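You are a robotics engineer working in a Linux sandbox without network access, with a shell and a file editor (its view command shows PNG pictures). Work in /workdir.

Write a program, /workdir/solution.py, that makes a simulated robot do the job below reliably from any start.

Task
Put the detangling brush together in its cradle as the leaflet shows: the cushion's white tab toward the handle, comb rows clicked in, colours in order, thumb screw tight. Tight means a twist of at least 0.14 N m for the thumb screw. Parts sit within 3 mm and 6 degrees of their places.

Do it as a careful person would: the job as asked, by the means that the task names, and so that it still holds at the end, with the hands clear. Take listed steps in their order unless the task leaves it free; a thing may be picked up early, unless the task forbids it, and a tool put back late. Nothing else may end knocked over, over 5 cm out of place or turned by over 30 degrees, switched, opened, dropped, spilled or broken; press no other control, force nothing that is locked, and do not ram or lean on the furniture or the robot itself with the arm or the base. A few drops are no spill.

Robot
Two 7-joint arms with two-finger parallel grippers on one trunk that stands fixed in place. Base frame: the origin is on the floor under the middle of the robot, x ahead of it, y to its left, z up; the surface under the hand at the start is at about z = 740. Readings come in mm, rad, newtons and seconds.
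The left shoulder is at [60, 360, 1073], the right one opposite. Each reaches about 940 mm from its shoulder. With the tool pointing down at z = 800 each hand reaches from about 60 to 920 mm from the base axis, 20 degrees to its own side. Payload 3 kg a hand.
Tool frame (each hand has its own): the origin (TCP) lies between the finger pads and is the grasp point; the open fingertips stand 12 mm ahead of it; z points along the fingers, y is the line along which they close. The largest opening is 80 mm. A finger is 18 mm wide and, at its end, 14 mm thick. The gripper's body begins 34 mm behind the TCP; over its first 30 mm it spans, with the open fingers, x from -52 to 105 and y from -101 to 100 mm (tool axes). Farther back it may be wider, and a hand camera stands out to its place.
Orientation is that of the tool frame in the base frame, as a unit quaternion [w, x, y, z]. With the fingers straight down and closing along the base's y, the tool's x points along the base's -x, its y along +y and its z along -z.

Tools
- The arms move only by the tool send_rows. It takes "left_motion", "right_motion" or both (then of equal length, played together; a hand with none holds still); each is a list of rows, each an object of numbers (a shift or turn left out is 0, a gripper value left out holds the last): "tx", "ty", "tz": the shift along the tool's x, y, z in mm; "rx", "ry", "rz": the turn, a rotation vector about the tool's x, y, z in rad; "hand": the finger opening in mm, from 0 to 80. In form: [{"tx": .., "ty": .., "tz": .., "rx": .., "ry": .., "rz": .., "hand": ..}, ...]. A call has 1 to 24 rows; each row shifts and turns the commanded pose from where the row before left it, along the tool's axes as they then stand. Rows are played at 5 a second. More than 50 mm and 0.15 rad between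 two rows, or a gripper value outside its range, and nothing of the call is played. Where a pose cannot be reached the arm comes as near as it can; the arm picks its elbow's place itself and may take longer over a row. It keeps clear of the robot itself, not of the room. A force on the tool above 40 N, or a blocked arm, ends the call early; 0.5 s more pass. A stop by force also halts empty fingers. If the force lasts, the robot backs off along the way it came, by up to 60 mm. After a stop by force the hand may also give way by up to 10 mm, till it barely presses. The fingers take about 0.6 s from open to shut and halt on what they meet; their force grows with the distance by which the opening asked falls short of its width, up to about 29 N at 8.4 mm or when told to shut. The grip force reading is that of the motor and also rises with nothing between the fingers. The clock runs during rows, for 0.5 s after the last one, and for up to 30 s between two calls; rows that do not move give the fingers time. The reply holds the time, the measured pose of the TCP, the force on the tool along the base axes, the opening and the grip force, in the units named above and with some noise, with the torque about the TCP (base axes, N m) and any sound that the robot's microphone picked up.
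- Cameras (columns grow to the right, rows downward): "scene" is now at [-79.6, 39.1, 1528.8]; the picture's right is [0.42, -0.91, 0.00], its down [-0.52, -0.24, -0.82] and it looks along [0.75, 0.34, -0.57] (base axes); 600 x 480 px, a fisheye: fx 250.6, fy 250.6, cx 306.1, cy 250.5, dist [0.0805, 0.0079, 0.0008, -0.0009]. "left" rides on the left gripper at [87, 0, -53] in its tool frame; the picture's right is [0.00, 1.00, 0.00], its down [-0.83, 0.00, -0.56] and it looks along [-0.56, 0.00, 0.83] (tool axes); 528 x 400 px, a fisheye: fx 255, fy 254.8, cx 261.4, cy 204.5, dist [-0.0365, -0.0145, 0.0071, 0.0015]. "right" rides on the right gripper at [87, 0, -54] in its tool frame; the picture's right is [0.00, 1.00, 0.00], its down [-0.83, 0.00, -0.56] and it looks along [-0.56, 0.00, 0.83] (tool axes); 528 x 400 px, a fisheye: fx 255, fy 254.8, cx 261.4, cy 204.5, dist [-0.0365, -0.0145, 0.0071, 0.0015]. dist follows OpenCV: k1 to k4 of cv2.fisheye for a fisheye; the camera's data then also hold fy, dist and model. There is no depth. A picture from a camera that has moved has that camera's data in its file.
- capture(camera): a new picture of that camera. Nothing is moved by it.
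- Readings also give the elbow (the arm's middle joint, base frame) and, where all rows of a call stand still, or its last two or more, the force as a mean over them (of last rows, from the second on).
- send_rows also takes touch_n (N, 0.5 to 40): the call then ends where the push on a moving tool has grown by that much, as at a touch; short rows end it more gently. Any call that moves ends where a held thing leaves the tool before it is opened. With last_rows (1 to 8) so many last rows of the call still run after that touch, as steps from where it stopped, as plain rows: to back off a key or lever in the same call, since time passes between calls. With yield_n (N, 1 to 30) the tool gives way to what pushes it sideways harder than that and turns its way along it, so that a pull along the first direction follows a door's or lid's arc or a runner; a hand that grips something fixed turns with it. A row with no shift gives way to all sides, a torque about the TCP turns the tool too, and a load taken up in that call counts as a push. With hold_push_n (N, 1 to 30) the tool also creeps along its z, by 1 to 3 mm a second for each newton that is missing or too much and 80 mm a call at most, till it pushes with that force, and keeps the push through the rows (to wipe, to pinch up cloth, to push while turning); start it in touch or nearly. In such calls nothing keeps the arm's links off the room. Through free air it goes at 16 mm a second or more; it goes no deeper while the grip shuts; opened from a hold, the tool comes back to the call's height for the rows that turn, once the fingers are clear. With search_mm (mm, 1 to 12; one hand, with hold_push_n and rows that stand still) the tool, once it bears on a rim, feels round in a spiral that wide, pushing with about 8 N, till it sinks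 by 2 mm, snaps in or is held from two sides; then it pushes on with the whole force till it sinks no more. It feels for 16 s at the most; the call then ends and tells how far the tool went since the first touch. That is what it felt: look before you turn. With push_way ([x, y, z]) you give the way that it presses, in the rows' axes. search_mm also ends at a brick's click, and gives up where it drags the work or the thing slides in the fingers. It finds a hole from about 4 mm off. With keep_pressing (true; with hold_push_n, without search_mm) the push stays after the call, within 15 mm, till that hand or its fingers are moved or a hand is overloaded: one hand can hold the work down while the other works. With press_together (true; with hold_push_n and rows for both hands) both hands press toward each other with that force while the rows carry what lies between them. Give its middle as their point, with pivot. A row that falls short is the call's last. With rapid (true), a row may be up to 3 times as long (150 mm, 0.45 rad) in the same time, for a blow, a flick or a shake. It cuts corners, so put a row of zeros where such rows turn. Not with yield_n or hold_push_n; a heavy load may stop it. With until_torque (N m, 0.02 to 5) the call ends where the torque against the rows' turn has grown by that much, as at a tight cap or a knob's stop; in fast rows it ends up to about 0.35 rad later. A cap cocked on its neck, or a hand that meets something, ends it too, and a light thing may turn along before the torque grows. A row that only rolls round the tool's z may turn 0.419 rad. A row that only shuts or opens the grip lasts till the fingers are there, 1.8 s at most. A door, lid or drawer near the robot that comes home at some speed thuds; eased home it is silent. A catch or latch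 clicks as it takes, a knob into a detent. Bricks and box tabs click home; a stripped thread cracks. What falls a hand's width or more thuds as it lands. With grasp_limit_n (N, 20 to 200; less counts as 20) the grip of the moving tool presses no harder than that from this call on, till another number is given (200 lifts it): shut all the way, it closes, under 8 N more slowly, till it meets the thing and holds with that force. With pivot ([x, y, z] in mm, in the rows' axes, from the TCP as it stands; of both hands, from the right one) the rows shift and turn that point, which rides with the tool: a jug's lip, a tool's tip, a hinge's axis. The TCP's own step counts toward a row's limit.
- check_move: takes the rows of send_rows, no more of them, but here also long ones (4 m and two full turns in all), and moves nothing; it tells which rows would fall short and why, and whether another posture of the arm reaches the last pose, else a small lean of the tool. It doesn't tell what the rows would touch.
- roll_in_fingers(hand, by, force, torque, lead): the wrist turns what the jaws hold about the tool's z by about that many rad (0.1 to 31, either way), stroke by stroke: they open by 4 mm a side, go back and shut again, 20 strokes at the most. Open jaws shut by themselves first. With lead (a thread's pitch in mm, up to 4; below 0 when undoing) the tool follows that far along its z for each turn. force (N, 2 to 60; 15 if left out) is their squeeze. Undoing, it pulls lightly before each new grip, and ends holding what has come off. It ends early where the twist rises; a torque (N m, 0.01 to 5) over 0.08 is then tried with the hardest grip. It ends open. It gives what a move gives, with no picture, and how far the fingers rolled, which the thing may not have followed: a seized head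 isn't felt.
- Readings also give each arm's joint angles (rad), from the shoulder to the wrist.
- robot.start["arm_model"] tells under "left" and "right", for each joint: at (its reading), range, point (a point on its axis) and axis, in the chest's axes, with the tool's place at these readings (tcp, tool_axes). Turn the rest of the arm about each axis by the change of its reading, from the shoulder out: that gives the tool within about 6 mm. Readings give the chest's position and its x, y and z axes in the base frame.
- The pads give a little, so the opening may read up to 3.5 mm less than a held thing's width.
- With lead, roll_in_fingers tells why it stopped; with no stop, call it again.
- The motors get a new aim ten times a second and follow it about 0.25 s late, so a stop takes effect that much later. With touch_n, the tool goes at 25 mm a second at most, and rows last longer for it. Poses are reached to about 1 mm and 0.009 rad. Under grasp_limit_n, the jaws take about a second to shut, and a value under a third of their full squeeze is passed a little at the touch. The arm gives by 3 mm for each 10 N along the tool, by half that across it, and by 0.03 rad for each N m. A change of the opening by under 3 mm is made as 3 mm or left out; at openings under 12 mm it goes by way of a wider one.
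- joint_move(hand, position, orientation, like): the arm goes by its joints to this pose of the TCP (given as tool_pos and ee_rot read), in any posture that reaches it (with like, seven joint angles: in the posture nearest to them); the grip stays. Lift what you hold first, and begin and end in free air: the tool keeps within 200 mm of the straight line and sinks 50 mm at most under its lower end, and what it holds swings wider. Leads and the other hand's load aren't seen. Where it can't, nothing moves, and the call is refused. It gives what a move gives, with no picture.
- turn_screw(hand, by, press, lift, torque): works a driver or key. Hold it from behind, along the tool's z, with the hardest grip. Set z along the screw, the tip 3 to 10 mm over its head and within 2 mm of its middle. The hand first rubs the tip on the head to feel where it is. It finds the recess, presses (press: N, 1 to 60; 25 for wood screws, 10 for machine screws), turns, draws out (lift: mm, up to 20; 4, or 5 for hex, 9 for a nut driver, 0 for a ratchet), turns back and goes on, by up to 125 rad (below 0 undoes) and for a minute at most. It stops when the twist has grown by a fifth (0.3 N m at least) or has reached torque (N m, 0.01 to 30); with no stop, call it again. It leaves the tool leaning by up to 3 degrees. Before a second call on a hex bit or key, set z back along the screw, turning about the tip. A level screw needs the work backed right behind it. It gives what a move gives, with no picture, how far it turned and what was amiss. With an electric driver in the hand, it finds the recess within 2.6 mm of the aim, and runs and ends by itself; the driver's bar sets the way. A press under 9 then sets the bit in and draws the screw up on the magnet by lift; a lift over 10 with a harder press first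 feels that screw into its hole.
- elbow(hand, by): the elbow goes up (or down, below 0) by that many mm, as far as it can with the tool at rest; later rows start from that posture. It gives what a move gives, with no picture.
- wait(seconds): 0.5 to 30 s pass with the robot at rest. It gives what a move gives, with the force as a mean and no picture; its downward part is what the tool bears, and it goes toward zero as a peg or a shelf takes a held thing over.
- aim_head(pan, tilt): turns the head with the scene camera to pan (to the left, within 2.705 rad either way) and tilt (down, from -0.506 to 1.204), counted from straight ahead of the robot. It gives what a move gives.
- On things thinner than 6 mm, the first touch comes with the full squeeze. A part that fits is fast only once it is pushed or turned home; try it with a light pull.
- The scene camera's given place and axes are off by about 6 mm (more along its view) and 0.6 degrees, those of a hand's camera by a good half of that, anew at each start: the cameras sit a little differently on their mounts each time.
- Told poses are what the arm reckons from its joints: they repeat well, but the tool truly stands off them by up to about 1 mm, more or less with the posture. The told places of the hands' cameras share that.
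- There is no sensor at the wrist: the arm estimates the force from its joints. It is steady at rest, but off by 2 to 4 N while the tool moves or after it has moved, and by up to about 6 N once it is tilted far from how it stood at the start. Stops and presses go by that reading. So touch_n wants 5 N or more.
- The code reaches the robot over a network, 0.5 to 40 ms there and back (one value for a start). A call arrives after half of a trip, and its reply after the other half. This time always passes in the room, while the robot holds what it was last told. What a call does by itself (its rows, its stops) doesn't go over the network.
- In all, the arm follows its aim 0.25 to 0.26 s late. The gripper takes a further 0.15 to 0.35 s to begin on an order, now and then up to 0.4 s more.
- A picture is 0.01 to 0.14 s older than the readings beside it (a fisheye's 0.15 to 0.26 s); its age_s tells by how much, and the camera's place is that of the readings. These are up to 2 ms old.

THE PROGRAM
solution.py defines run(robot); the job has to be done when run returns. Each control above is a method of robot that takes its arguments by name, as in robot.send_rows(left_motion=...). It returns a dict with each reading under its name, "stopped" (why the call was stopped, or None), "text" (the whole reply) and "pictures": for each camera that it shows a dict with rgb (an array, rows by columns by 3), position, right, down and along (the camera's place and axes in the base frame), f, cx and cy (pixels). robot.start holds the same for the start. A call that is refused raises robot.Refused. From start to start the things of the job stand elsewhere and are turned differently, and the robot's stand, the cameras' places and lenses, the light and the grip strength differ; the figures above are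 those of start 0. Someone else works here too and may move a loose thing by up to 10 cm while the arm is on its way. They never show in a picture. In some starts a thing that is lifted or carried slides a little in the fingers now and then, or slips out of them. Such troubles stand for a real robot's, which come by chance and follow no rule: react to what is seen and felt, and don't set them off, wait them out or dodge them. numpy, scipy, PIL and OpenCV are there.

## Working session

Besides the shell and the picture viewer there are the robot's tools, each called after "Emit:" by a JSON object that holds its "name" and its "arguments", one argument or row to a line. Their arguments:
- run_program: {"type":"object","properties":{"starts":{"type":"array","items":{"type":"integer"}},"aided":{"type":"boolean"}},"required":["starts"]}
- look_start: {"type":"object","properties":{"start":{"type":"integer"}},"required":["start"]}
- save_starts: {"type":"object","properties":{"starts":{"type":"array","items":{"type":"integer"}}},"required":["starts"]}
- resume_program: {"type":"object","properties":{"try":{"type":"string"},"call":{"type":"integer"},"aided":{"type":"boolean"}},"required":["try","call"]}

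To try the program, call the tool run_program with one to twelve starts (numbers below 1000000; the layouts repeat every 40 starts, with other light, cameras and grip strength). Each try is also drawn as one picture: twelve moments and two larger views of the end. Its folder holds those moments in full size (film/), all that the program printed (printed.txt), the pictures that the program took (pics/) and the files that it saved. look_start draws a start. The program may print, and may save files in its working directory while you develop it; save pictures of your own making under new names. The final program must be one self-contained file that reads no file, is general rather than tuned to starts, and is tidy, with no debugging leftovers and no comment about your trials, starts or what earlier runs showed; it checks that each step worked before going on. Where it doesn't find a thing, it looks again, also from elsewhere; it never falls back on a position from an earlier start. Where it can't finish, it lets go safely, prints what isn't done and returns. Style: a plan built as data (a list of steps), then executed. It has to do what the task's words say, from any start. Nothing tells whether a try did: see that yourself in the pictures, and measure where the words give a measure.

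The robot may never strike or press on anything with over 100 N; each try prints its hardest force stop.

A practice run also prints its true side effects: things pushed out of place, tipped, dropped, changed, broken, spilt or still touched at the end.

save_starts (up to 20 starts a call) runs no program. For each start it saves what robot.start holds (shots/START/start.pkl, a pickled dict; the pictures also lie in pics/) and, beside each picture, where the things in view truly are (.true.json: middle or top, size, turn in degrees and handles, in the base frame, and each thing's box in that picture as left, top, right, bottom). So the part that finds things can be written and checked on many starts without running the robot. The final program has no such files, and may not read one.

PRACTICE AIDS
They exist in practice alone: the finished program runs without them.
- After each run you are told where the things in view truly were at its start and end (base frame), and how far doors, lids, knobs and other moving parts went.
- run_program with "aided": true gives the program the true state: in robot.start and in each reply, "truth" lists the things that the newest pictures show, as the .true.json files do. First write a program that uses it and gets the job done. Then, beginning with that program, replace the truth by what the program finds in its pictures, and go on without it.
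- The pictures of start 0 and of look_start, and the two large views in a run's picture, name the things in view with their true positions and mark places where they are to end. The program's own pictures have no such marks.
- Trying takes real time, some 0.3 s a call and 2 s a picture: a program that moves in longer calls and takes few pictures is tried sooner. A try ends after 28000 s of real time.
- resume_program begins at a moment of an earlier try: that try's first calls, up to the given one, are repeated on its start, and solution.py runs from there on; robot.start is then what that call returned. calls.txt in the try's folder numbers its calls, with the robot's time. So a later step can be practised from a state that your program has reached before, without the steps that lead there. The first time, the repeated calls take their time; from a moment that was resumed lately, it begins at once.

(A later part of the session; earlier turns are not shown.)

```bash
cd /workdir && cat dev/src/a_head* dev/src/c_parts* dev/src/f_bench*
```

```text
"""Assemble the detangling brush in its cradle with two arms and their hand cameras.

Block models of the kit are fitted to the cameras' pictures. For each part a planner picks the next move (put it
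into its seat, tip it upright, or make room for it), and the part is looked at again before every move.
PLAN, at the end of the file, lists the steps of the job.

Lengths are in mm and angles in rad unless a name says degrees. A pose is a 4x4 matrix.
"""
from collections import namedtuple
from functools import cached_property, lru_cache
from itertools import islice, product

import cv2
import numpy as np
from scipy import ndimage
from scipy.spatial.transform import Rotation

# ---------------------------------------------------------------- poses

LEVEL = np.eye(3)
AHEAD, LEFT, UP = LEVEL


def turn(axis, degrees):
    """Rotation matrix about a named axis."""
    return Rotation.from_euler(axis, degrees, degrees=True).as_matrix()


def pose(position=(0, 0, 0), rotation=None):
    matrix = np.eye(4)
    matrix[:3, 3] = position
    if rotation is not None:
        matrix[:3, :3] = rotation
    return matrix


def inverse(matrix):
    return pose(-matrix[:3, :3].T @ matrix[:3, 3], matrix[:3, :3].T)


def apply(matrix, points):
    return np.asarray(points, float) @ matrix[:3, :3].T + matrix[:3, 3]


def small_pose(step):
    """Pose from three shifts and a rotation vector."""
    return pose(step[:3], Rotation.from_rotvec(step[3:6]).as_matrix())


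def pose_step(matrix):
    return np.concatenate([matrix[:3, 3], Rotation.from_matrix(matrix[:3, :3]).as_rotvec()])


def shifted(matrix, shift):
    return pose(matrix[:3, 3] + shift, matrix[:3, :3])


def nudged(matrix, step, axes):
    """The pose shifted, and turned about its own origin, along these axes."""
    return pose(matrix[:3, 3] + axes @ step[:3], Rotation.from_rotvec(axes @ step[3:6]).as_matrix() @ matrix[:3, :3])


def gap(a, b):
    """Distance and angle in degrees between two poses."""
    angle = Rotation.from_matrix(a[:3, :3].T @ b[:3, :3]).magnitude()
    return float(np.linalg.norm(a[:3, 3] - b[:3, 3])), float(np.degrees(angle))


def near(a, b, distance, degrees):
    return bool((np.array(gap(a, b)) < (distance, degrees)).all())


def lattice(xs, ys, z):
    """A level grid of points."""
    return np.stack(np.meshgrid(xs, ys, [z], indexing='ij'), -1)[:, :, 0].astype(float)


def unit(vectors):
    return vectors / np.maximum(np.linalg.norm(vectors, axis=-1, keepdims=True), 1e-9)


def heading(vector):
    """Direction of a vector in the table's plane, in degrees."""
    return float(np.degrees(np.arctan2(vector[1], vector[0])))


def wrap(degrees):
    return (degrees + 180.0) % 360.0 - 180.0


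# ---------------------------------------------------------------- the kit
# The brush's frame has its origin on the table under the middle of the pocket, and x toward the handle.

TABLE_HEIGHT = 740.0        # roughly; it is measured at the start
ROW_COLOURS = ['red', 'orange', 'yellow', 'green', 'blue']      # from the tip toward the handle
RIM_HEIGHT, POCKET_FLOOR, CUSHION_HEIGHT, FRAME_HEIGHT = 22.0, 17.0, 12.0, 8.0
SLOT_PITCH, SCREW_HOLE, HOLDER_HEIGHT = 16.0, 64.0, 17.5
THREAD_LENGTH, THREAD_PITCH = 6.0, 1.0

BACK = Shape([
    Block((0, 0), (103.4, 55.4), (9, RIM_HEIGHT), 10, 'purple'),
    Block((68, 0), (36, 23.6), (9, RIM_HEIGHT), 0, 'purple'),
    Block((117.3, 0), (94.6, 23.2), (9, RIM_HEIGHT), 10, 'purple'),
    Block((0, 0), (88, 46), (POCKET_FLOOR, RIM_HEIGHT), 0, 'purple', cut=True),
    Block((44, 0), (10, 17.2), (POCKET_FLOOR + 2, RIM_HEIGHT), 0, 'purple', cut=True),
    Block((SCREW_HOLE, 0), (5.1, 5.1), (10, RIM_HEIGHT), 2.55, 'purple', cut=True),
], 2.5)
CRADLE = Shape([Block((27, 0), (196, 87.6), (0, 7.8), 0, 'brown'), Block((-56, 0), (7, 31), (1, 17), 0, 'brown')]
               + [Block((x, side * y), size, (1, top), 0, 'brown') for side in (-1, 1)
                  for x, y, size, top in ((-28, 33, (17, 8), 17), (28, 33, (17, 8), 17), (56, 22, (7, 11), 17),
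                                          (105, 17, (19, 8), 17), (80, 34, (7, 7), 10))], 3.0)
RACK = Shape([Block((0, 0), (183.6, 51.8), (0, 3.8), 0, 'brown')]
             + [Block((36 * slot + side * 6.2, 0), (4, 29.6), (1, 11), 0, 'brown')
                for slot in range(-2, 3) for side in (-1, 1)], 3.0)
HOLDER = Shape([Block((0, 0), (26, 26), (0, HOLDER_HEIGHT), 13, 'brown'),
                Block((0, 0), (6, 6), (1, HOLDER_HEIGHT), 3, 'brown', cut=True)], 1.5)
CUSHION, CUSHION_GRIPPED = (         # the fingers squash its rubber a little
    Shape([Block((0, 0), (87, 45 * squash), (0, 4.9), 0, 'black'),
           Block((0, 0), (82.2, 41 * squash), (1, CUSHION_HEIGHT), 0, 'black'),
           Block((45.4, 0), (6, 14.4), (2.4, 5.2), 0, 'white'),
           Block((39.4, 0), (4.4, 14.6), (10, CUSHION_HEIGHT + 0.3), 0, 'white')]
          + [Block((SLOT_PITCH * slot, 0), (7.5, 33 * squash), (3, CUSHION_HEIGHT), 0, 'black', cut=True)
             for slot in range(-2, 3)]) for squash in (1.0, 0.96))
FRAME = Shape([Block((0, 0), (104, 56), (0, FRAME_HEIGHT), 10.5, 'white'),
               Block((62, 0), (30, 22), (0, FRAME_HEIGHT), 0, 'white'),
               Block((0, 0), (83.4, 42), (0, FRAME_HEIGHT), 0, 'white', cut=True),
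               Block((SCREW_HOLE, 0), (6.4, 6.4), (0, FRAME_HEIGHT), 3.2, 'white', cut=True)])
# A comb row stands on its foot at z = 0; the screw's origin is under its knob, the shank points down.
ROWS = {colour: Shape([Block((0, 0), (6.4, 31.6), (0, 10), 0, colour),
                       Block((0, 0), (8.2, 36.5), (9, 16.5), 0, colour)]
                      + [Block((0, 6.6 * (tooth - 2.5)), (3.9, 3.9), (15.5, 32.5), 1.95, colour, taper=0.65)
                         for tooth in range(6)], 1.6) for colour in ROW_COLOURS}
SCREW, SCREW_GRIPPED = (             # the hand's shadow changes its colours
    Shape([Block((0, 0), (21.2, 21.2), (0, 12), 10.6, knob), Block((0, 0), (4.6, 4.6), (-15.5, 1), 2.3, shank)], 1.3)
    for knob, shank in (('pink', 'steel'), ('shaded pink', 'shaded steel')))

# A hold: the point between the pads and the line along which they close (part's frame), the part's width there,
# how far the fingertips reach below the point, a cost for being a worse hold, and a shift toward the camera's side.
Hold = namedtuple('Hold', 'point axis width depth cost lead', defaults=(0.0,))
ROW_HOLDS = ([Hold((0, 0, 12.75 + aside), LEFT, 36.5, depth, 0.8 * abs(aside) + cost)
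              for aside in (0, 4, -4, 7.5, -7.5) for depth, cost in ((2.8, 0), (0.9, 7), (-0.6, 14))]
             + [Hold((0, aside, 16.25), UP, 32.5, 2.8, 8 + 0.5 * abs(aside)) for aside in (0, 6, -6, 11, -11)]
             + [Hold((0, aside, height), AHEAD, width, 2.8, 16 + 0.3 * abs(aside))
                for aside in (0, 12, -12) for height, width in ((12.75, 8.2), (3, 6.4), (26, 3.4))])
CUSHION_HOLDS = ([Hold((aside, 0, height), LEFT, width, depth, cost + 0.3 * abs(aside))
                  for height, width, depth, cost in ((8.5, 41, 1.5, 5), (2.45, 45, 6, 0), (2.45, 45, 2.5, 9))
                  for aside in (0, 15, -15, 28, -28)]
                 + [Hold((0, side * 15, 6), UP, CUSHION_HEIGHT, 2, 10) for side in (-1, 1)])
FRAME_HOLDS = ([Hold((aside, 0, 4), LEFT, 56, 2, 0.2 * abs(aside - 5)) for aside in (5, 28, -15, -30)]
               + [Hold((66, 0, 4), LEFT, 22, 2, 12)]
               + [Hold((-46.85, aside, 4), AHEAD, 10.3, 2, 16) for aside in (0, 10, -10)]
               + [Hold((along, side * aside, 4), UP, FRAME_HEIGHT, 2, 14)
                  for along, aside in ((67, 0), (47, 18), (-47, 18), (0, 23)) for side in (-1, 1)]
               + [Hold((aside, side * 24.5, 4), LEFT, 7, 2, 16) for aside in (0, 20, -20) for side in (-1, 1)])
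SCREW_HOLDS = ([Hold((0, 0, 6 + aside), turn('z', yaw) @ LEFT, 21.2, depth, abs(aside) + cost)
                for yaw in (0, 45, 90, 135) for aside in (0, 5, -5) for depth, cost in ((7, 0), (4, 3), (2.5, 9))]
               + [Hold((0, 0, 6), UP, 12, -4.2, 10), Hold((0, 0, -1.75), UP, 27.5, 5, 15)])

# A kind of part: its shape, the ways it can lie (the usual one first), the degrees about its z after which it
# looks the same, its holds, and its shape in the fingers if that differs. Then, how it is fitted: from which way
# of lying, by which hold and at which pitch of the fingers; the thing it goes into, its pose there, how deep it
# enters, the push, whether it clicks, and the shifts along and across the brush at which it is tried in its seat.
Kind = namedtuple('Kind', 'shape rests symmetry holds gripped ready hold pitch seat home entry push clicks probes',
                  defaults=((LEVEL,), 360, (), None, 0, None, 0, None, None, 0.0, 0.0, False, ((0, 0),)))
ON_SIDE = turn('y', 90)
ALL_ROUND = (0, 0), (1, 0), (-1, 0), (0, 1), (0, -1), (1, 1), (-1, -1), (1, -1), (-1, 1), (2, 0), (-2, 0), (0, 0)
LENGTHWISE = (1, 0), (2.5, 0), (-0.5, 0), (1, 0)
KIT = {
    'brush back': Kind(BACK), 'rack': Kind(RACK), 'holder': Kind(HOLDER),
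    'cushion': Kind(CUSHION, (LEVEL, turn('x', 180)), 360, CUSHION_HOLDS, CUSHION_GRIPPED, hold=CUSHION_HOLDS[0],
                    seat='brush back', home=pose([0, 0, POCKET_FLOOR]), entry=5.0, push=10.0, probes=ALL_ROUND),
    **{colour + ' row': Kind(ROWS[colour], (ON_SIDE, LEVEL, turn('x', 90)), 180, ROW_HOLDS,
                             ready=1, hold=Hold((0, 0, 12.75), LEFT, 36.5, 1.5, 0, 2.5), seat='cushion',
                             home=pose([SLOT_PITCH * (slot - 2), 0, 3]), entry=9.0, push=24.0, clicks=True)
       for slot, colour in enumerate(ROW_COLOURS)},
    'frame': Kind(FRAME, holds=FRAME_HOLDS, hold=FRAME_HOLDS[0],
                  seat='cushion', home=pose([0, 0, RIM_HEIGHT - POCKET_FLOOR]), entry=7.0, push=10.0),
    'thumb screw': Kind(SCREW, (ON_SIDE, turn('y', 180)), 3, SCREW_HOLDS, SCREW_GRIPPED,
                        hold=Hold((0, 0, 7), LEFT, 21.2, 5.5, 0), pitch=55, seat='frame', probes=LENGTHWISE,
                        home=pose([SCREW_HOLE, 0, FRAME_HEIGHT + THREAD_LENGTH]), entry=9.5, push=6.0),
}


@lru_cache
def twins(symmetry):
    """The turns about its z that leave a part looking the same."""
    return np.array([turn('z', yaw) for yaw in range(0, 360, symmetry)])


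def nearest_twin(kind, where, other):
    """Of the poses in which a part looks as it does at `where`, the one that is turned most like `other`."""
    turns = twins(kind.symmetry)
    return where @ pose(rotation=turns[(turns * (where[:3, :3].T @ other[:3, :3])).sum((1, 2)).argmax()])


Rest = namedtuple('Rest', 'number degrees pose')


def nearest_rest(kind, where):
    """The way of lying that a pose is nearest to, how far it is off, and its twin that the rest describes."""
    turns = twins(kind.symmetry)
    agreement = np.array([rest[2] @ turns @ where[2, :3] for rest in kind.rests])
    number, twin = np.unravel_index(agreement.argmax(), agreement.shape)
    return Rest(int(number), np.degrees(np.arccos(min(agreement.max(), 1.0))), where @ pose(rotation=turns[twin].T))


def laid_flat(kind, where, surface):
    """The pose that a part would settle into on a level surface."""
    rest = nearest_rest(kind, where)
    lean = Rotation.align_vectors([UP], [rest.pose[:3, :3] @ kind.rests[rest.number][2]])[0].as_matrix()
    return resting(kind.shape, lean @ rest.pose[:3, :3], [*apply(where, kind.shape.box.mean(0))[:2], surface])

# ---------------------------------------------------------------- the bench

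ON_TABLE = [4, 4, 0.01, 1e-4, 1e-4, 0.15]       # slack of a thing that lies flat
PROPPED = [4, 4, 4, 0.15, 0.15, 0.15]           # slack of a thing that may lean on another
IN_FINGERS = [2, 2, 2, 0.02, 0.1, 0.02]         # slack of a held thing, along the tool's axes
WORK_AREA = (330, 430)                          # half spans round the brush in which parts are sought
CLOSE = 260.0                                   # nearness from which a view shows how a part lies
LEAST_OVERLAP, CONVINCING = 0.35, 2.1            # a sighting's least overlap, and the merit that ends the search
LEAST_PROOF = 0.88                              # overlap and edge support together that bear out a close sighting
LEAFLET_LEAN = 33.0                             # degrees from upright

Sighting = namedtuple('Sighting', 'merit overlap pose views')
NOT_SEEN = Sighting(0.0, 0.0, None, [])


class Part(Thing):
    """A thing of the kit. Its pose is None while it is in a hand or isn't found."""

    def __init__(self, name):
        self.name, self.kind = name, KIT[name]
        super().__init__(self.kind.shape, None)
        self.views = []         # the closest views of it since it last moved
        self.sure = False       # whether it has been seen from close by, or put down, since
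        self.fitted = False
        self.failed = []        # grasps that didn't work, in its own frame
        self.place = None       # where it was last known to be
        self.missing = False    # whether a search for it was in vain
        self.doubts = []        # places where it seemed to be, but a close look didn't bear that out

    def forget(self):
        if self.pose is not None:
            self.place = self.middle
        self.pose, self.views, self.sure = None, [], False

    def doubted(self, place):
        return any(np.hypot(*(place - other)[:2]) < 90 for other in self.doubts)

    @property
    def rest(self):
        return nearest_rest(self.kind, self.pose)


def nearness(view, point):
    """The distance from which a view shows a point, counting a slanting look as farther."""
    sight = view.camera()[:3, 3] - point
    return np.linalg.norm(sight) ** 1.5 / max(sight[2], 1.0) ** 0.5 if view.shows(view.project([point]))[0] else np.inf


def apart(view, other):
    return gap(view.told, other.told)[0] > 40


def closest(views, point):
    """The three views that show a point best, each from a place of its own, less any much worse than the first."""
    entries = distinct([(-nearness(view, point), view) for view in views], lambda a, b: apart(a[1], b[1]), 3)
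    return [view for merit, view in entries if merit > 2.5 * entries[0][0]]


class Bench:
    """What the pictures have told of the table: the kit, the leaflet behind it and other things."""

    def __init__(self):
        self.table = TABLE_HEIGHT
        self.parts = {name: Part(name) for name in KIT}
        self.back = self.parts['brush back']
        self.leaflet = None                                     # a point of its foot and the way behind it
        self.clutter, self.large = np.zeros((0, 2)), np.zeros(0, bool)
        self.wood = None                                        # outline of the wooden top

    def things(self, *without):
        """All that has a known place, but for those named."""
        known = [part for part in self.parts.values() if part.pose is not None and part not in without]
        return known + [Thing(CRADLE, self.back.pose)] * (self.back in known)

    def loose(self):
        return [part for part in self.parts.values() if part.kind.seat and not part.fitted]

    def surface(self, part):
        return self.table + (BACK.box[0, 2] if part is self.back else 0.0)

    def home(self, part):
        return self.parts[part.kind.seat].pose @ part.kind.home

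    def caught(self, part):
        """Whether the screw stands in its hole, where it can't be lifted without the brush."""
        return part.shape is SCREW and near(nearest_twin(part.kind, part.pose, self.home(part)), self.home(part), 5, 12)

    def on_brush(self, part):
        """Whether a loose part lies over the brush's head or the hole for the screw."""
        x, y, z = apply(inverse(self.back.pose), part.skin(5)).T
        over = (np.abs(x) < 53) & (np.abs(y) < 29) | (np.hypot(x - SCREW_HOLE, y) < 18)
        return bool((over & (z > POCKET_FLOOR - 2)).any())

    def before_leaflet(self, points):
        """How far points lie before the foot of the leaflet."""
        return np.inf if self.leaflet is None else (self.leaflet[0] - points[..., :2]) @ self.leaflet[1]

    def on_wood(self, point):
        """How far a point lies inside the wooden top."""
        return cv2.pointPolygonTest(self.wood, (float(point[0]), float(point[1])), True)

    def sunk(self, part, thing):
        """How deep a loose part would be in the table or in other things if it lay as this thing does."""
        points = thing.skin(5)
        return -min(other.distance(points).min() for other in self.things(part)), self.table - points[:, 2].min()

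    def settled(self, part, guess, views, reaches):
        """A guess at a part's pose fitted to views: flat on the table and, unless it lies free there, leaning too."""
        others, level = self.things(part), laid_flat(part.kind, guess, self.surface(part))
        fits = [fit(Thing(part.shape, level, ON_TABLE), views, others, reaches)]
        if part in self.loose() and (self.sunk(part, fits[0])[0] > -0.5
                                     or not near(level, nearest_rest(part.kind, guess).pose, 2, 4)):
            fits.append(fit(Thing(part.shape, guess, PROPPED), views, others, reaches))
        return fits

    def judged(self, part, thing, views):
        """How well a pose of a part is borne out by the first view, and by the others."""
        others, rest = self.things(part), nearest_rest(part.kind, thing.pose)
        overlaps = [thing.overlap(view) or 0.0 for view in views]
        proofs = [overlap + 0.5 * thing.marks(view)
                  + (thing.support(view, others) if nearness(view, thing.middle) < CLOSE else 0.6 * overlap)
                  for overlap, view in zip(overlaps, views)]
        merit = proofs[0] + 0.5 * np.mean(proofs[1:] or [0.5 * proofs[0]]) - 0.1 * (rest.number > 0)
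        if part in self.loose():
            merit -= 0.08 * (thing.slack[2] > 1) + 0.1 * max(0.0, max(self.sunk(part, thing)) - 1.5)
        return Sighting(merit, overlaps[0], rest.pose, views)

    def identify(self, part, views, place, guesses=()):
        """The likeliest pose of a part near a place, by the first view and any others that agree with it."""
        def unlike(a, b):
            return gap(nearest_twin(part.kind, a[1], b[1]), b[1])[1] > 30

        def tried(poses, used, reaches=(6, 4, 2.5, 1.5)):
            return ranked(self.judged(part, thing, used) for guess in poses
                          for thing in self.settled(part, guess, used, reaches))

        close = nearness(views[0], place) < CLOSE
        if (part in self.loose() and self.parts[part.kind.seat] not in self.loose()
                and np.hypot(*(self.home(part)[:3, 3] - place)[:2]) < 40):
            guesses = [*guesses, self.home(part)]
        span = np.ptp(part.shape.box, axis=0).max() / 2 + 30
        centre = np.array([*place[:2], self.surface(part)])
        found = ranked(entry for rest, count in zip(part.kind.rests, (10, 2, 2) if close else (2, 1))
                       for entry in distinct(sightings(views[0], part.shape, rest, centre, (span, span), span / 40, 6),
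                                             unlike, count))
        likely = [guess for overlap, guess in found if overlap > max(0.2, 0.75 * found[0][0])]
        trials = tried([*guesses, *likely], views[:1])
        if part.shape is CUSHION and trials:    # its outline is much the same either way up
            trials = ranked(trials + tried([trials[0].pose @ pose(UP * CUSHION_HEIGHT, turn('x', 180))], views[:1]))
        if len(views) > 1:
            trials = ranked(trials + tried([*guesses, *(trial.pose for trial in trials[:4])], views))
            if close and part in self.loose() and not (trials and trials[0].merit > CONVINCING):
                found = [(overlap, guess) for overlap, guess in tumbled(views, part.shape, centre)
                         if nearest_rest(part.kind, guess).degrees < 100]
                trials += tried([guess for _, guess in distinct(found, unlike, 8)], views, (10, 6, 4, 2.5, 1.5))
        return ranked(trials + [NOT_SEEN])[0]

    def likelihood(self, part, place):
        """Less than 1 for a place where something else would explain a patch of the part's tone."""
        alike = [thing for thing in self.things(part) if thing.shape.tone == part.shape.tone]
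        taken = (part.doubted(place) and not part.missing
                 or any(thing.distance(place[None])[0] < 10 for thing in alike)
                 or (np.linalg.norm(self.clutter[self.large] - place[:2], axis=1) < 8).any())
        return 0.0 if self.before_leaflet(place) < 0 else 0.55 if taken else 1.0

    def find(self, part, views, centre=None, spans=WORK_AREA):
        """Seek a part in these views, the newest last; its pose is None if they don't show it."""
        centre = np.array([*(self.back.middle if centre is None else centre)[:2], self.surface(part)])
        found = [(overlap, np.append(apply(guess, part.shape.box.mean(0))[:2], centre[2])) for view in views
                 for overlap, guess in sightings(view, part.shape, part.kind.rests[0], centre, spans, 3.0, 15)]
        found = ranked((overlap * self.likelihood(part, place), place) for overlap, place in found)
        trials = [(LEAST_OVERLAP, NOT_SEEN)]
        for overlap, place in distinct(found, lambda a, b: np.linalg.norm(a[1] - b[1]) > 30, 3):
            gone = [index for index, view in enumerate(views) if self.shows_empty(view, part, place)]
            since = closest(views[max(gone, default=-1) + 1:], place)
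            if since and overlap > 0.6 * found[0][0]:
                sighting = self.identify(part, since, place)
                trials.append((sighting.overlap * self.likelihood(part, place), sighting))
        part.forget()
        _, _, part.pose, part.views = ranked(trials)[0][1]
        if part.pose is not None:       # its patch may have been taken for clutter
            beside = part.distance(np.insert(self.clutter, 2, self.table + 4, axis=1)) > 6
            self.clutter, self.large = self.clutter[beside], self.large[beside]
        return part.pose is not None

    def in_sight(self, view, points, *without):
        """Whether a view shows most of these points, with nothing in the way."""
        seen = view.shows(view.project(points))
        for thing in self.things(*without):
            seen[seen] = ~thing.hides(points[seen], view.camera()[:3, 3])
        return seen.mean() > 0.7

    def shows_empty(self, view, part, place):
        """Whether a view has a clear sight of a place and shows none of the part's tone there."""
        span = min(np.ptp(part.shape.box, axis=0)[1], 60) / 2 + 4
        points = place + lattice(*[np.linspace(-span, span, 12)] * 2, 6).reshape(-1, 3)
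        return (nearness(view, place) < 700 and self.in_sight(view, points, part)
                and sample(view.likeness(part.shape.tone), view.project(points)).mean() < 0.03)

    def observe(self, view, target=None):
        """Bring the loose parts up to date with a new view; it was aimed at the target."""
        for part in self.loose():
            if part.pose is None or part is not target and not self.in_sight(view, part.skin(60), part):
                continue
            distance, overlap = nearness(view, part.middle), part.overlap(view)
            if distance > 2 * CLOSE or overlap is None:
                continue
            best = min([nearness(other, part.middle) for other in part.views], default=0.0)
            if part is target or distance < min(CLOSE, 0.7 * best) or overlap < (0.3 if distance < CLOSE else 0.1):
                earlier = [other for other in closest([view] + part.views, part.middle) if apart(other, view)]
                sighting = self.identify(part, [view] + earlier[:2], part.middle, [part.pose])
                if sighting.overlap < LEAST_OVERLAP:
                    self.find(part, [view], part.middle, (140, 140))
                else:
                    part.sure &= near(sighting.pose, part.rest.pose, 5, 360) or part is target
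                    part.pose, part.views = sighting.pose, sighting.views

    def confirm(self, part):
        """After close looks: be sure of a part's pose or, the first time that they fit it badly there, seek it anew."""
        proof = (part.overlap(part.views[0]) or 0.0) + part.support(part.views[0], self.things(part))
        if proof > LEAST_PROOF or part.doubted(part.middle):
            part.sure = True
        else:
            part.doubts.append(part.middle)
            part.pose = part.place = None

    def refit_brush(self, view, *before):
        """Fit the brush and what lies in it to a close view; `before` are things that hide some of it."""
        for part in (self.back, self.parts['cushion'], self.parts['frame']):
            if part is self.back or part.fitted:
                play, reaches = (1.2, (2, 1.5)) if part.fitted else (6.0, (4, 2.5, 1.5))
                part.pose = self.home(part) if part.fitted else part.pose
                others = self.things(part) + list(before)
                seen = fit(Thing(part.shape, part.pose, ON_TABLE), [view], others, reaches)
                if seen.support(view, others) > 0.3 and near(seen.pose, part.pose, play, 1.5):
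                    part.pose = seen.pose

    def sits(self, part, view):
        """Whether a view shows a part at the pose in its seat that it is believed to have."""
        self.refit_brush(view)
        part.pose, others = nearest_twin(part.kind, self.home(part), part.pose), self.things(part)
        seen = fit(Thing(part.shape, part.pose, [2, 2, 2, 0.05, 0.05, 0.05]), [view], others, (4, 2.5, 1.5))
        return seen.support(view, others) > 0.3 and near(seen.pose, part.pose, 3, 5)

    def find_leaflet(self, views):
        """Find the line behind the brush at which the wood gives way to white paper."""
        best = 0.0
        for yaw in np.arange(-8.0, 8.1, 1.0):
            axes = turn('z', yaw) @ self.back.pose[:3, :3]
            points = self.back.pose[:3, 3] + lattice(np.arange(-130, 131, 10), np.arange(150, 360), 0) @ axes.T
            paper, count = 0.0, 1e-6
            for view in views:
                pixels = view.project(points)
                seen = view.shows(pixels)
                paper += (seen * sample(view.likeness('white') - view.likeness('wood'), pixels)).sum(0)
                count += seen.sum(0)
            rise = np.convolve(paper / count, np.r_[np.ones(6), -np.ones(6)], 'valid')
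            if rise.max() > best:
                best, self.leaflet = rise.max(), (points[len(points) // 2, rise.argmax() + 5, :2], axes[:2, 1])

    def find_clutter(self, views):
        """Note the wooden top, the spots that coloured things outside the kit take up, and which are large."""
        points = lattice(np.arange(-280, 300, 4), np.arange(-560, 560, 4), 0) + [*self.back.middle[:2], self.table]
        foreign, wood, count = 0.0, 0.0, 1e-6
        for view in views:
            known = view.paint(np.zeros_like(view.clear), [c for thing in self.things() for c in thing.corners()])
            _, saturation, value = cv2.split(view.hsv)
            vivid = ramp(saturation - 0.33, 0.1) * ramp(value - 0.12, 0.1) * (1 - view.likeness('wood'))
            pixels = view.project(points)
            seen = view.shows(pixels)
            foreign += seen * sample(vivid * (1 - cv2.dilate(known, np.ones((7, 7), np.uint8))), pixels)
            wood += seen * sample(view.likeness('wood') * (value > 0.45), pixels)
            count += seen
        top = ndimage.binary_opening(wood / count > 0.6, np.ones((9, 9)))
        self.wood = cv2.convexHull(points[top][:, :2].astype(np.float32))
        taken = ndimage.binary_opening((foreign / count > 0.55) & (self.before_leaflet(points) > 0), np.ones((3, 3)))
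        labels, _ = ndimage.label(ndimage.binary_closing(taken, np.ones((3, 3))))
        self.clutter, self.large = points[labels > 0][:, :2], np.bincount(labels.ravel())[labels[labels > 0]] > 170

    def take_stock(self, views):
        """Find all that isn't yet known in views of the whole table."""
        if self.leaflet is None:
            self.find_leaflet(views)
        for parts in ([self.parts['rack'], self.parts['holder']], self.loose()):
            for part in parts:
                if part.pose is None:
                    self.find(part, views)
            self.find_clutter(views)
```

```bash
cd /workdir && cat dev/src/h_job*
```

```text
# ---------------------------------------------------------------- the work

TOUCH = 6.0                 # N: the push at which a careful descent ends
HOVER = 30.0                # height over a grasp from which the last look is taken
TRAVEL_GAP = 15.0           # height kept over all things on the way
ASKEW, STROKE = 30.0, 50.0  # degrees: how far from square to the brush the jaws begin a stroke, and its length
RUN_IN, TIGHT = 0.18, 0.22  # N m: the twists at which the screw is taken as seated, and then as tight
LAST_TURN = [{'rz': 0.035}] * 12    # slow rows that then follow with the hardest grip, till the pads slip


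def raised(tool, level):
    return shifted(tool, UP * max(0.0, level - tool[2, 3]))


class Job:
    """The two arms at the bench; one works at a time and the other waits aside."""

    def __init__(self, robot):
        self.robot, self.bench = robot, Bench()
        readings = dict(robot.start)
        self.arms = [Arm(robot, name, readings) for name in ('right', 'left')]
        self.held = None        # the move whose part is in the hand; its grasp is kept up to date

    # ---- getting about

    def park(self, arm):
        aside = upright([350, 450 * arm.side, self.bench.table + 310], 0)
        if not near(arm.tool, aside, 20, 10):
            arm.go(raised(arm.aim, self.bench.table + 160))
            arm.go(aside)
            arm.unwind(aside)

    def use(self, arm):
        self.arm = arm
        for other in self.arms:
            if other is not arm:
                self.park(other)

    def travel(self, goal, opening=None):
        """Rise, cross over all that is on the table, and come down to a pose."""
        arm = self.arm
        points = [GRIPPER_POINTS, finger_points(arm.opening), finger_points(opening or arm.opening)]
        if self.held:
            points.append(apply(inverse(self.held.grasp), self.held.part.shape.skin[0]))
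        points, relief = np.vstack(points), Relief(self.bench, self.bench.things(), TALL_CLUTTER)
        level = TRAVEL_GAP + max(tool[2, 3] - relief.clearance(apply(tool, points), 10)
                                 for tool in arm.path(arm.aim, goal, 10))
        if level > arm.aim[2, 3]:
            arm.go(raised(arm.aim, level), step=15)
        arm.go(raised(goal, level), opening=opening)
        if level > goal[2, 3]:
            arm.go(goal, step=5, touch_n=TOUCH + 2)
        if not near(arm.tool, goal, 2, 1.5):
            arm.go(goal, step=2, rest=2, touch_n=TOUCH + 2)
        if not near(arm.tool, goal, 4, 3):
            raise Stopped('the hand fell short of its pose')

    def descend(self, goal, slow=6.0):
        """Go down to a pose, the last mm slowly; returns the height left if a touch ends the way."""
        if self.arm.aim[2, 3] > goal[2, 3] + slow + 2:
            self.arm.go(shifted(goal, UP * slow), step=3, touch_n=TOUCH)
        return self.arm.tool[2, 3] - goal[2, 3] if self.arm.move(goal, step=1, touch_n=TOUCH)['stopped'] else 0.0

    # ---- looking

    def look(self):
        self.arm.send(REST * 2)
        return self.arm.look()

    def viewpoint(self, place, distance, twist):
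        """A tool pose that far from a place and pointing at it, leaning as little as the reach allows."""
        way = heading(place - self.arm.shoulder)
        for lean in range(0, 50, 10):
            rotation = turn('z', way) @ turn('y', -lean) @ turn('z', -twist * self.arm.side) @ DOWN
            tool = pose(place - distance * rotation[:, 2], rotation)
            if self.arm.reaches(tool):
                break
        return self.within_reach(tool)

    def within_reach(self, tool):
        inward = unit((self.arm.shoulder - tool[:3, 3]) * (1, 1, 0))
        return next(pulled for pulled in (shifted(tool, inward * by) for by in range(0, 600, 5))
                    if self.arm.reaches(pulled, 10))

    def look_near(self, place, distance, twist):
        """A view of a place by the nearer arm, from high enough to clear all things."""
        self.use(min(self.arms, key=lambda arm: np.linalg.norm((place - arm.shoulder)[:2]) + 30 * arm.side))
        tool = self.viewpoint(place, distance, twist)
        room = Relief(self.bench, self.bench.things(), TALL_CLUTTER).room(tool, 80, 10)
        self.travel(shifted(tool, UP * max(0.0, TRAVEL_GAP - room)), 80)
        return self.look()

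    def overview(self, centre, height=275.0):
        """Views of the table's near and far part on this arm's side."""
        views = []
        for ahead in (-90, 70):
            place = [centre[0] + ahead, centre[1] + 20 + 130 * self.arm.side, self.bench.table + height]
            self.arm.go(raised(self.arm.aim, place[2]))
            self.arm.go(self.within_reach(upright(place, 0, 12)), opening=80)
            views.append(self.look())
        return views

    def circle_brush(self):
        """Close views of the brush from all round, which tell how the camera sits on its mount."""
        place = self.bench.back.pose[:3, 3] + UP * 75
        views = []
        for twist, tilt in ((-85, 0), (0, 0), (60, 22), (60, -18), (100, 0), (165, 0)):
            yaw = heading(place - self.arm.shoulder) - twist * self.arm.side
            self.arm.go(self.within_reach(upright(place, yaw, tilt)))
            views.append(self.look())
        return views

    def calibrate(self, views):
        """Fit the brush's pose and a camera's mount to its views; returns how well they then agree."""
        back = Thing(BACK, self.bench.back.pose, [8, 8, 0.01, 0.003, 0.003, 0.05])
        fit(back, views, reaches=(16, 12, 8, 5, 3, 2, 1.5, 1.5), mount_slack=[4, 4, 4, 0.008, 0.008, 0.008])
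        self.bench.back.pose = back.pose
        return np.mean([back.support(view) for view in views])

    def feel_height(self):
        """Touch the floor of the pocket with the shut fingers, which gives the table's height."""
        bench, arm = self.bench, self.arm
        floor = upright(apply(bench.back.pose, UP * (POCKET_FLOOR + 12)), heading(bench.back.pose[:3, 0]) + 180)
        arm.go(shifted(floor, UP * 30), opening=0, rest=3)
        height = self.descend(shifted(floor, UP * -12), 22) - 12
        arm.go(shifted(floor, UP * 50))
        if abs(height) > 10:
            raise Stopped('the pocket was not felt where it was seen')
        bench.table = bench.back.pose[2, 3] + height
        bench.back.pose = shifted(bench.back.pose, UP * height)

    def survey(self):
        """Find the brush, calibrate both cameras on it, and find all else."""
        bench, right, left = self.bench, *self.arms
        ahead = np.array([600.0, 0.0, bench.table])
        if not bench.find(bench.back, [arm.look() for arm in self.arms], ahead, (350, 500)):
            views = [view for arm in self.arms for view in (self.use(arm) or self.overview(ahead))]
            if not bench.find(bench.back, views, ahead, (350, 500)):
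                raise Stopped('the brush was not seen')
        wide, close = [], {}
        for arm in (left, right):
            self.use(arm)
            wide += self.overview(bench.back.middle)
            close[arm] = self.circle_brush()
        if self.calibrate(close[right]) > 0.25:
            self.feel_height()
        if min(self.calibrate(close[arm]) for arm in (left, right)) < 0.4:
            raise Stopped('the close views of the brush do not agree')
        bench.take_stock(wide)

    def seek(self, part):
        """Look for a part round the place where it last was, then all over the table; True if it is found."""
        bench = self.bench
        views = []
        for twist in (0, 75, -60) if part.place is not None else ():
            views.append(self.look_near(part.place, 130, twist))
            bench.observe(views[-1])
            if bench.find(part, views, part.place, (170, 170)):
                return True
        for height, arm in product((275.0, 200.0), self.arms):
            self.use(arm)
            if bench.find(part, self.overview(bench.back.middle, height)):
                return True
        return False

    def inspect(self, part):
        """Look at a part from close by, from two sides."""
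        for twist in (0, 75):
            if part.pose is not None:
                self.bench.observe(self.look_near(part.middle, 70, twist), part)
        if part.pose is not None:
            self.bench.confirm(part)

    # ---- handling

    def approach(self, move):
        """Hover over a part and look again; returns its pose, or None if it no longer lies as planned."""
        part, planned = move.part, move.origin @ move.grasp
        self.use(move.arm)
        self.travel(shifted(planned, UP * HOVER), 0 if move.purpose == 'drag' else move.width + 2 * move.margin)
        self.bench.observe(self.look(), part)
        if part.pose is None:
            return None
        where = nearest_twin(part.kind, part.pose, move.origin)
        if not (near(where @ move.grasp, planned, 3, 6)
                and Planner(self.bench, self.arms, part).has_room(where, move, move.margin - 1)):
            return None
        part.sure, part.views = False, []
        self.arm.go(shifted(where @ move.grasp, UP * (HOVER - 4)))
        return where

    def pick(self, move, where):
        """Close the fingers on a part that lies at this pose."""
        part = move.part
        part.failed.append(move.grasp)
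        if self.descend(where @ move.grasp) > 1.5:
            raise Stopped(f'the fingers met something at the {part.name}')
        self.arm.grip(0)
        if not max(move.width - 5, 1.5) < self.arm.opening < move.width + 2.5:
            self.arm.grip(move.width + 2 * move.margin)
            raise Stopped(f'the fingers did not close on the {part.name} as expected')
        part.failed.pop()
        self.held = move._replace(grasp=inverse(where) @ self.arm.tool)
        part.forget()

    def drag(self, move, where):
        """Press lightly on a part that lies at this pose and draw it over the table."""
        arm, shift = self.arm, move.goal[:3, 3] - move.origin[:3, 3]
        if not 1 < self.descend(shifted(where @ move.grasp, UP * -4), 10) < 8:
            raise Stopped(f'the {move.part.name} was not felt where it was seen')
        arm.go(shifted(arm.aim, shift), step=4, hold_push_n=8, push_way=arm.downward)
        move.part.pose = shifted(where, shift)
        arm.go(shifted(arm.aim, UP * HOVER), step=10)

    def carry_out(self, move):
        where = self.approach(move)
        if where is None:
            return
        if move.purpose == 'drag':
            self.drag(move, where)
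        elif move.purpose == 'fit':
            self.pick(move, where)
            self.insert()
        else:
            self.pick(move, where)
            self.put_down(move.goal)

    def let_go(self, where, rise=HOVER):
        """Open the hand on a part that stands at this pose, and rise from it."""
        move, self.held = self.held, None
        move.part.pose = where
        self.arm.grip(move.width + 8)
        self.arm.go(shifted(self.arm.aim, UP * rise), step=10)

    def put_down(self, goal):
        """Lay the held part on the table; one that is to stand is lowered till it touches."""
        part, tool = self.held.part, goal @ self.held.grasp
        self.travel(shifted(tool, UP * 14))
        self.descend(shifted(tool, UP * (-1.0 if self.held.purpose == 'tip' else 0.6)), 12)
        self.let_go(laid_flat(part.kind, goal, self.bench.table))
        part.sure = nearest_rest(part.kind, goal).degrees < 12

    def sight_seat(self):
        """Fit the held part and its seat to one picture; returns the part's pose at home."""
        bench, part, view = self.bench, self.held.part, self.look()
        taken, others = view.tool @ inverse(self.held.grasp), bench.things()
        fits = [fit(Thing(part.kind.gripped or part.shape, shifted(taken, UP * -slide), IN_FINGERS, view.tool[:3, :3]),
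                    [view], others, (8, 5, 3, 2, 1.5)) for slide in (0, 3.5, 7)]
        support, held = ranked((seen.support(view, others) - 0.03 * gap(seen.pose, taken)[0], seen) for seen in fits)[0]
        if support < 0.25:
            raise Stopped(f'the {part.name} is not seen in the fingers')
        self.held = self.held._replace(grasp=inverse(held.pose) @ view.tool)
        if gap(held.pose, taken)[0] > 3.3:
            raise Stopped(f'the {part.name} has slid in the fingers')
        bench.refit_brush(view, held)
        return nearest_twin(part.kind, bench.home(part), self.held.goal)

    def enters(self, tool, probe):
        """Lower the held part, shifted so from its aim, and tell whether it gets past the rim of its seat."""
        entry, aim = self.held.part.kind.entry, shifted(tool, self.bench.back.pose[:3, :2] @ probe)
        self.arm.go(shifted(aim, UP * (entry + 4)))
        return self.descend(shifted(aim, UP * -2), 20) - 2 < 0.35 * entry

    def push_home(self, tool):
        """Lower the held part into its seat and press it, feeling round for the seat if it bears on the rim."""
        arm, part, clicks = self.arm, self.held.part, self.arm.clicks
        on_rim = not any(self.enters(tool, probe) for probe in part.kind.probes)
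        plain, firm = ({'hold_push_n': force} for force in (part.kind.push, min(2 * part.kind.push, 30)))
        for push in [plain] * (not on_rim) + [{**plain, 'search_mm': 3}, firm]:
            arm.send(REST * 6, push_way=arm.downward, **push)
            if arm.clicks > clicks if part.kind.clicks else arm.tool[2, 3] < tool[2, 3] + 2:
                return
        raise Stopped(f'the {part.name} did not ' + ('click in' if part.kind.clicks else 'go home'))

    def insert(self):
        """Bring the held part over its seat, aim it by two looks, push it home and see that it sits."""
        arm, part = self.arm, self.held.part
        self.travel(shifted(self.held.goal @ self.held.grasp, UP * 42))
        tool = self.sight_seat() @ self.held.grasp
        arm.go(shifted(tool, UP * 42))
        arm.go(shifted(tool, UP * (part.kind.entry + 6)), step=3, touch_n=TOUCH)
        home = self.sight_seat()
        self.push_home(home @ self.held.grasp)
        self.let_go(home, 40)
        for view in (self.look, lambda: self.look_near(part.middle, 70, 75)):
            if self.bench.sits(part, view()):
                part.fitted = True
                return
        part.fitted = part.kind.clicks      # what has clicked in would pull its seat out with it
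        raise Stopped(f'the {part.name} is not seen in its place')

    def fit_part(self, name):
        """Move a part, and whatever is in its way, till it sits in its place."""
        part = self.bench.parts[name]
        for _ in range(14):
            if part.fitted:
                return
            for other in self.bench.loose():
                if other.pose is None and (other is part or not other.missing):
                    other.missing = not self.seek(other)
            if part.missing:
                raise Stopped(f'the {name} was not seen')
            if not part.sure:
                self.inspect(part)
                continue
            if self.bench.caught(part):
                part.pose, part.fitted = self.bench.home(part), True
                return
            move = next_move(self.bench, self.arms, part)
            if move is None:
                part.sure = False
                raise Stopped(f'there is no room to take the {name}')
            if not move.part.sure:
                self.inspect(move.part)
            else:
                self.carry_out(move)
        if not part.fitted:
            raise Stopped(f'the {name} did not get to its place')

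    def screw_gap(self, seated):
        """How far the shut fingers feel the knob to stand over the frame; they would turn it at this pose there."""
        knob = shifted(seated, UP * 8)
        self.travel(shifted(knob, UP * 20), 0)
        height = self.descend(shifted(knob, UP * -3), 12) - 3
        self.arm.go(shifted(knob, UP * 20), step=10)
        if height < -2:
            raise Stopped('the thumb screw is not felt in its hole')
        return height

    def tighten(self, name):
        """Turn the screw in by short strokes, which keep the fingers clear of the comb rows."""
        screw, yaw = self.bench.parts[name], heading(self.bench.back.pose[:3, 0]) + 180 + ASKEW
        seated = upright(self.bench.home(screw)[:3, 3] + UP * (16 - THREAD_LENGTH), yaw)
        self.use(next(arm for arm in self.arms if arm.reaches(seated)))
        left = min(self.screw_gap(seated), THREAD_LENGTH)
        self.arm.grip(33)
        self.arm.go(shifted(seated, UP * left), step=2, touch_n=TOUCH)
        twists = [RUN_IN, TIGHT]
        while twists and left > -THREAD_LENGTH:
            self.arm.go(shifted(seated, UP * max(left, 0.0)), opening=33)
            reply = self.arm.call('roll_in_fingers', hand=self.arm.name, by=float(np.radians(STROKE)), force=15,
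                                  torque=twists[0], lead=THREAD_PITCH)
            if 'twist at the wrist rose' in reply['text']:
                twists.pop(0)
            left -= THREAD_PITCH * STROKE / 360
        self.arm.go(shifted(seated, UP * max(left, 0.0)), opening=33)
        self.arm.grip(0)
        self.arm.send(LAST_TURN + REST * 2)
        self.arm.grip(33)
        self.arm.go(shifted(self.arm.aim, UP * 28), step=10)
        if self.screw_gap(seated) > 2 or twists:
            raise Stopped(f'the {name} is not down and tight')
        screw.pose = shifted(self.bench.home(screw), UP * -THREAD_LENGTH)

    def secure_rows(self):
        """If a comb row was heard to pop out, press on the rows from the handle on till it has clicked in again."""
        for colour in reversed(ROW_COLOURS):
            if sum(arm.clicks for arm in self.arms) >= len(ROW_COLOURS):
                return
            row, yaw = self.bench.parts[colour + ' row'], heading(self.bench.back.pose[:3, 0]) + 180
            teeth = upright(apply(row.pose, UP * (row.shape.box[1, 2] + 12)), yaw)
            self.use(next(arm for arm in self.arms if arm.reaches(teeth)))
            self.travel(shifted(teeth, UP * 20), 0)
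            if not 0 < self.descend(shifted(teeth, UP * -4), 12) < 9:
                raise Stopped(f'the {row.name} is not felt in its place')
            self.arm.send(REST * 6, push_way=self.arm.downward, hold_push_n=row.kind.push)
            self.arm.go(shifted(teeth, UP * 20), step=10)

    def check(self):
        """See from up to three sides that the comb rows and the frame are still in their places."""
        unseen = [part for part in self.bench.parts.values() if part.kind.seat == 'cushion']
        for twist in (0, 75, -60):
            view = self.look_near(self.bench.back.pose[:3, 3], 120, twist)
            unseen = [part for part in unseen if not self.bench.sits(part, view)]
            if not unseen:
                return
        raise Stopped('not seen in place: ' + ', '.join(part.name for part in unseen))

    def withdraw(self):
        for arm in self.arms:
            self.park(arm)

    # ---- troubles

    def lay_back(self):
        """Rise clear and lay what the hand still holds on a free place, as it lay when it was taken."""
        self.arm.move(shifted(self.arm.aim, UP * 25), step=10)
        move = self.held
        if move and self.arm.opening > max(move.width - 6, 1.5):
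            planner = Planner(self.bench, self.arms, move.part)
            goals = [goal for level in (True, False) for goal in planner.free_poses(move.origin, STAGE, level)]
            self.put_down((planner.placing([move], goals) or move._replace(goal=move.origin)).goal)

    def give_up_part(self):
        """Open a hand that has lost its part or can't lay it down; the part will be sought from there."""
        if self.held:
            self.held.part.place, self.held = np.append(self.arm.tool[:2, 3], self.bench.table), None
            self.arm.grip(min(self.arm.opening + 8, 80))

    def attempt(self, words, action, *arguments):
        """Carry out a step and tell whether it worked; if not, say why."""
        try:
            action(self, *arguments)
        except Exception as trouble:
            print(f'{words}: {trouble}')
            return False
        return True


PLAN = [
    ('find the parts', Job.survey),
    ('put the cushion in, tab toward the handle', Job.fit_part, 'cushion'),
    *[(f'click the {colour} comb row in', Job.fit_part, f'{colour} row') for colour in ROW_COLOURS],
    ('lay the frame on', Job.fit_part, 'frame'),
    ('set the thumb screw in its hole', Job.fit_part, 'thumb screw'),
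    ('tighten the thumb screw', Job.tighten, 'thumb screw'),
    ('keep the comb rows clicked in', Job.secure_rows),
    ('look the brush over', Job.check),
    ('take the hands away', Job.withdraw),
]
RECOVERY = [
    ('lay the held part down', Job.lay_back),
    ('let go', Job.give_up_part),
    ('take the hands away', Job.withdraw),
]
ATTEMPTS = 8


def run(robot):
    job = Job(robot)
    for number, step in enumerate(PLAN):
        for _ in range(ATTEMPTS):
            if job.attempt(*step):
                break
            for remedy in RECOVERY:
                job.attempt(*remedy)
        else:
            print('Not done: ' + '; '.join(words for words, *_ in PLAN[number:]))
            return
    print('The brush is together and its screw is tight.')
```

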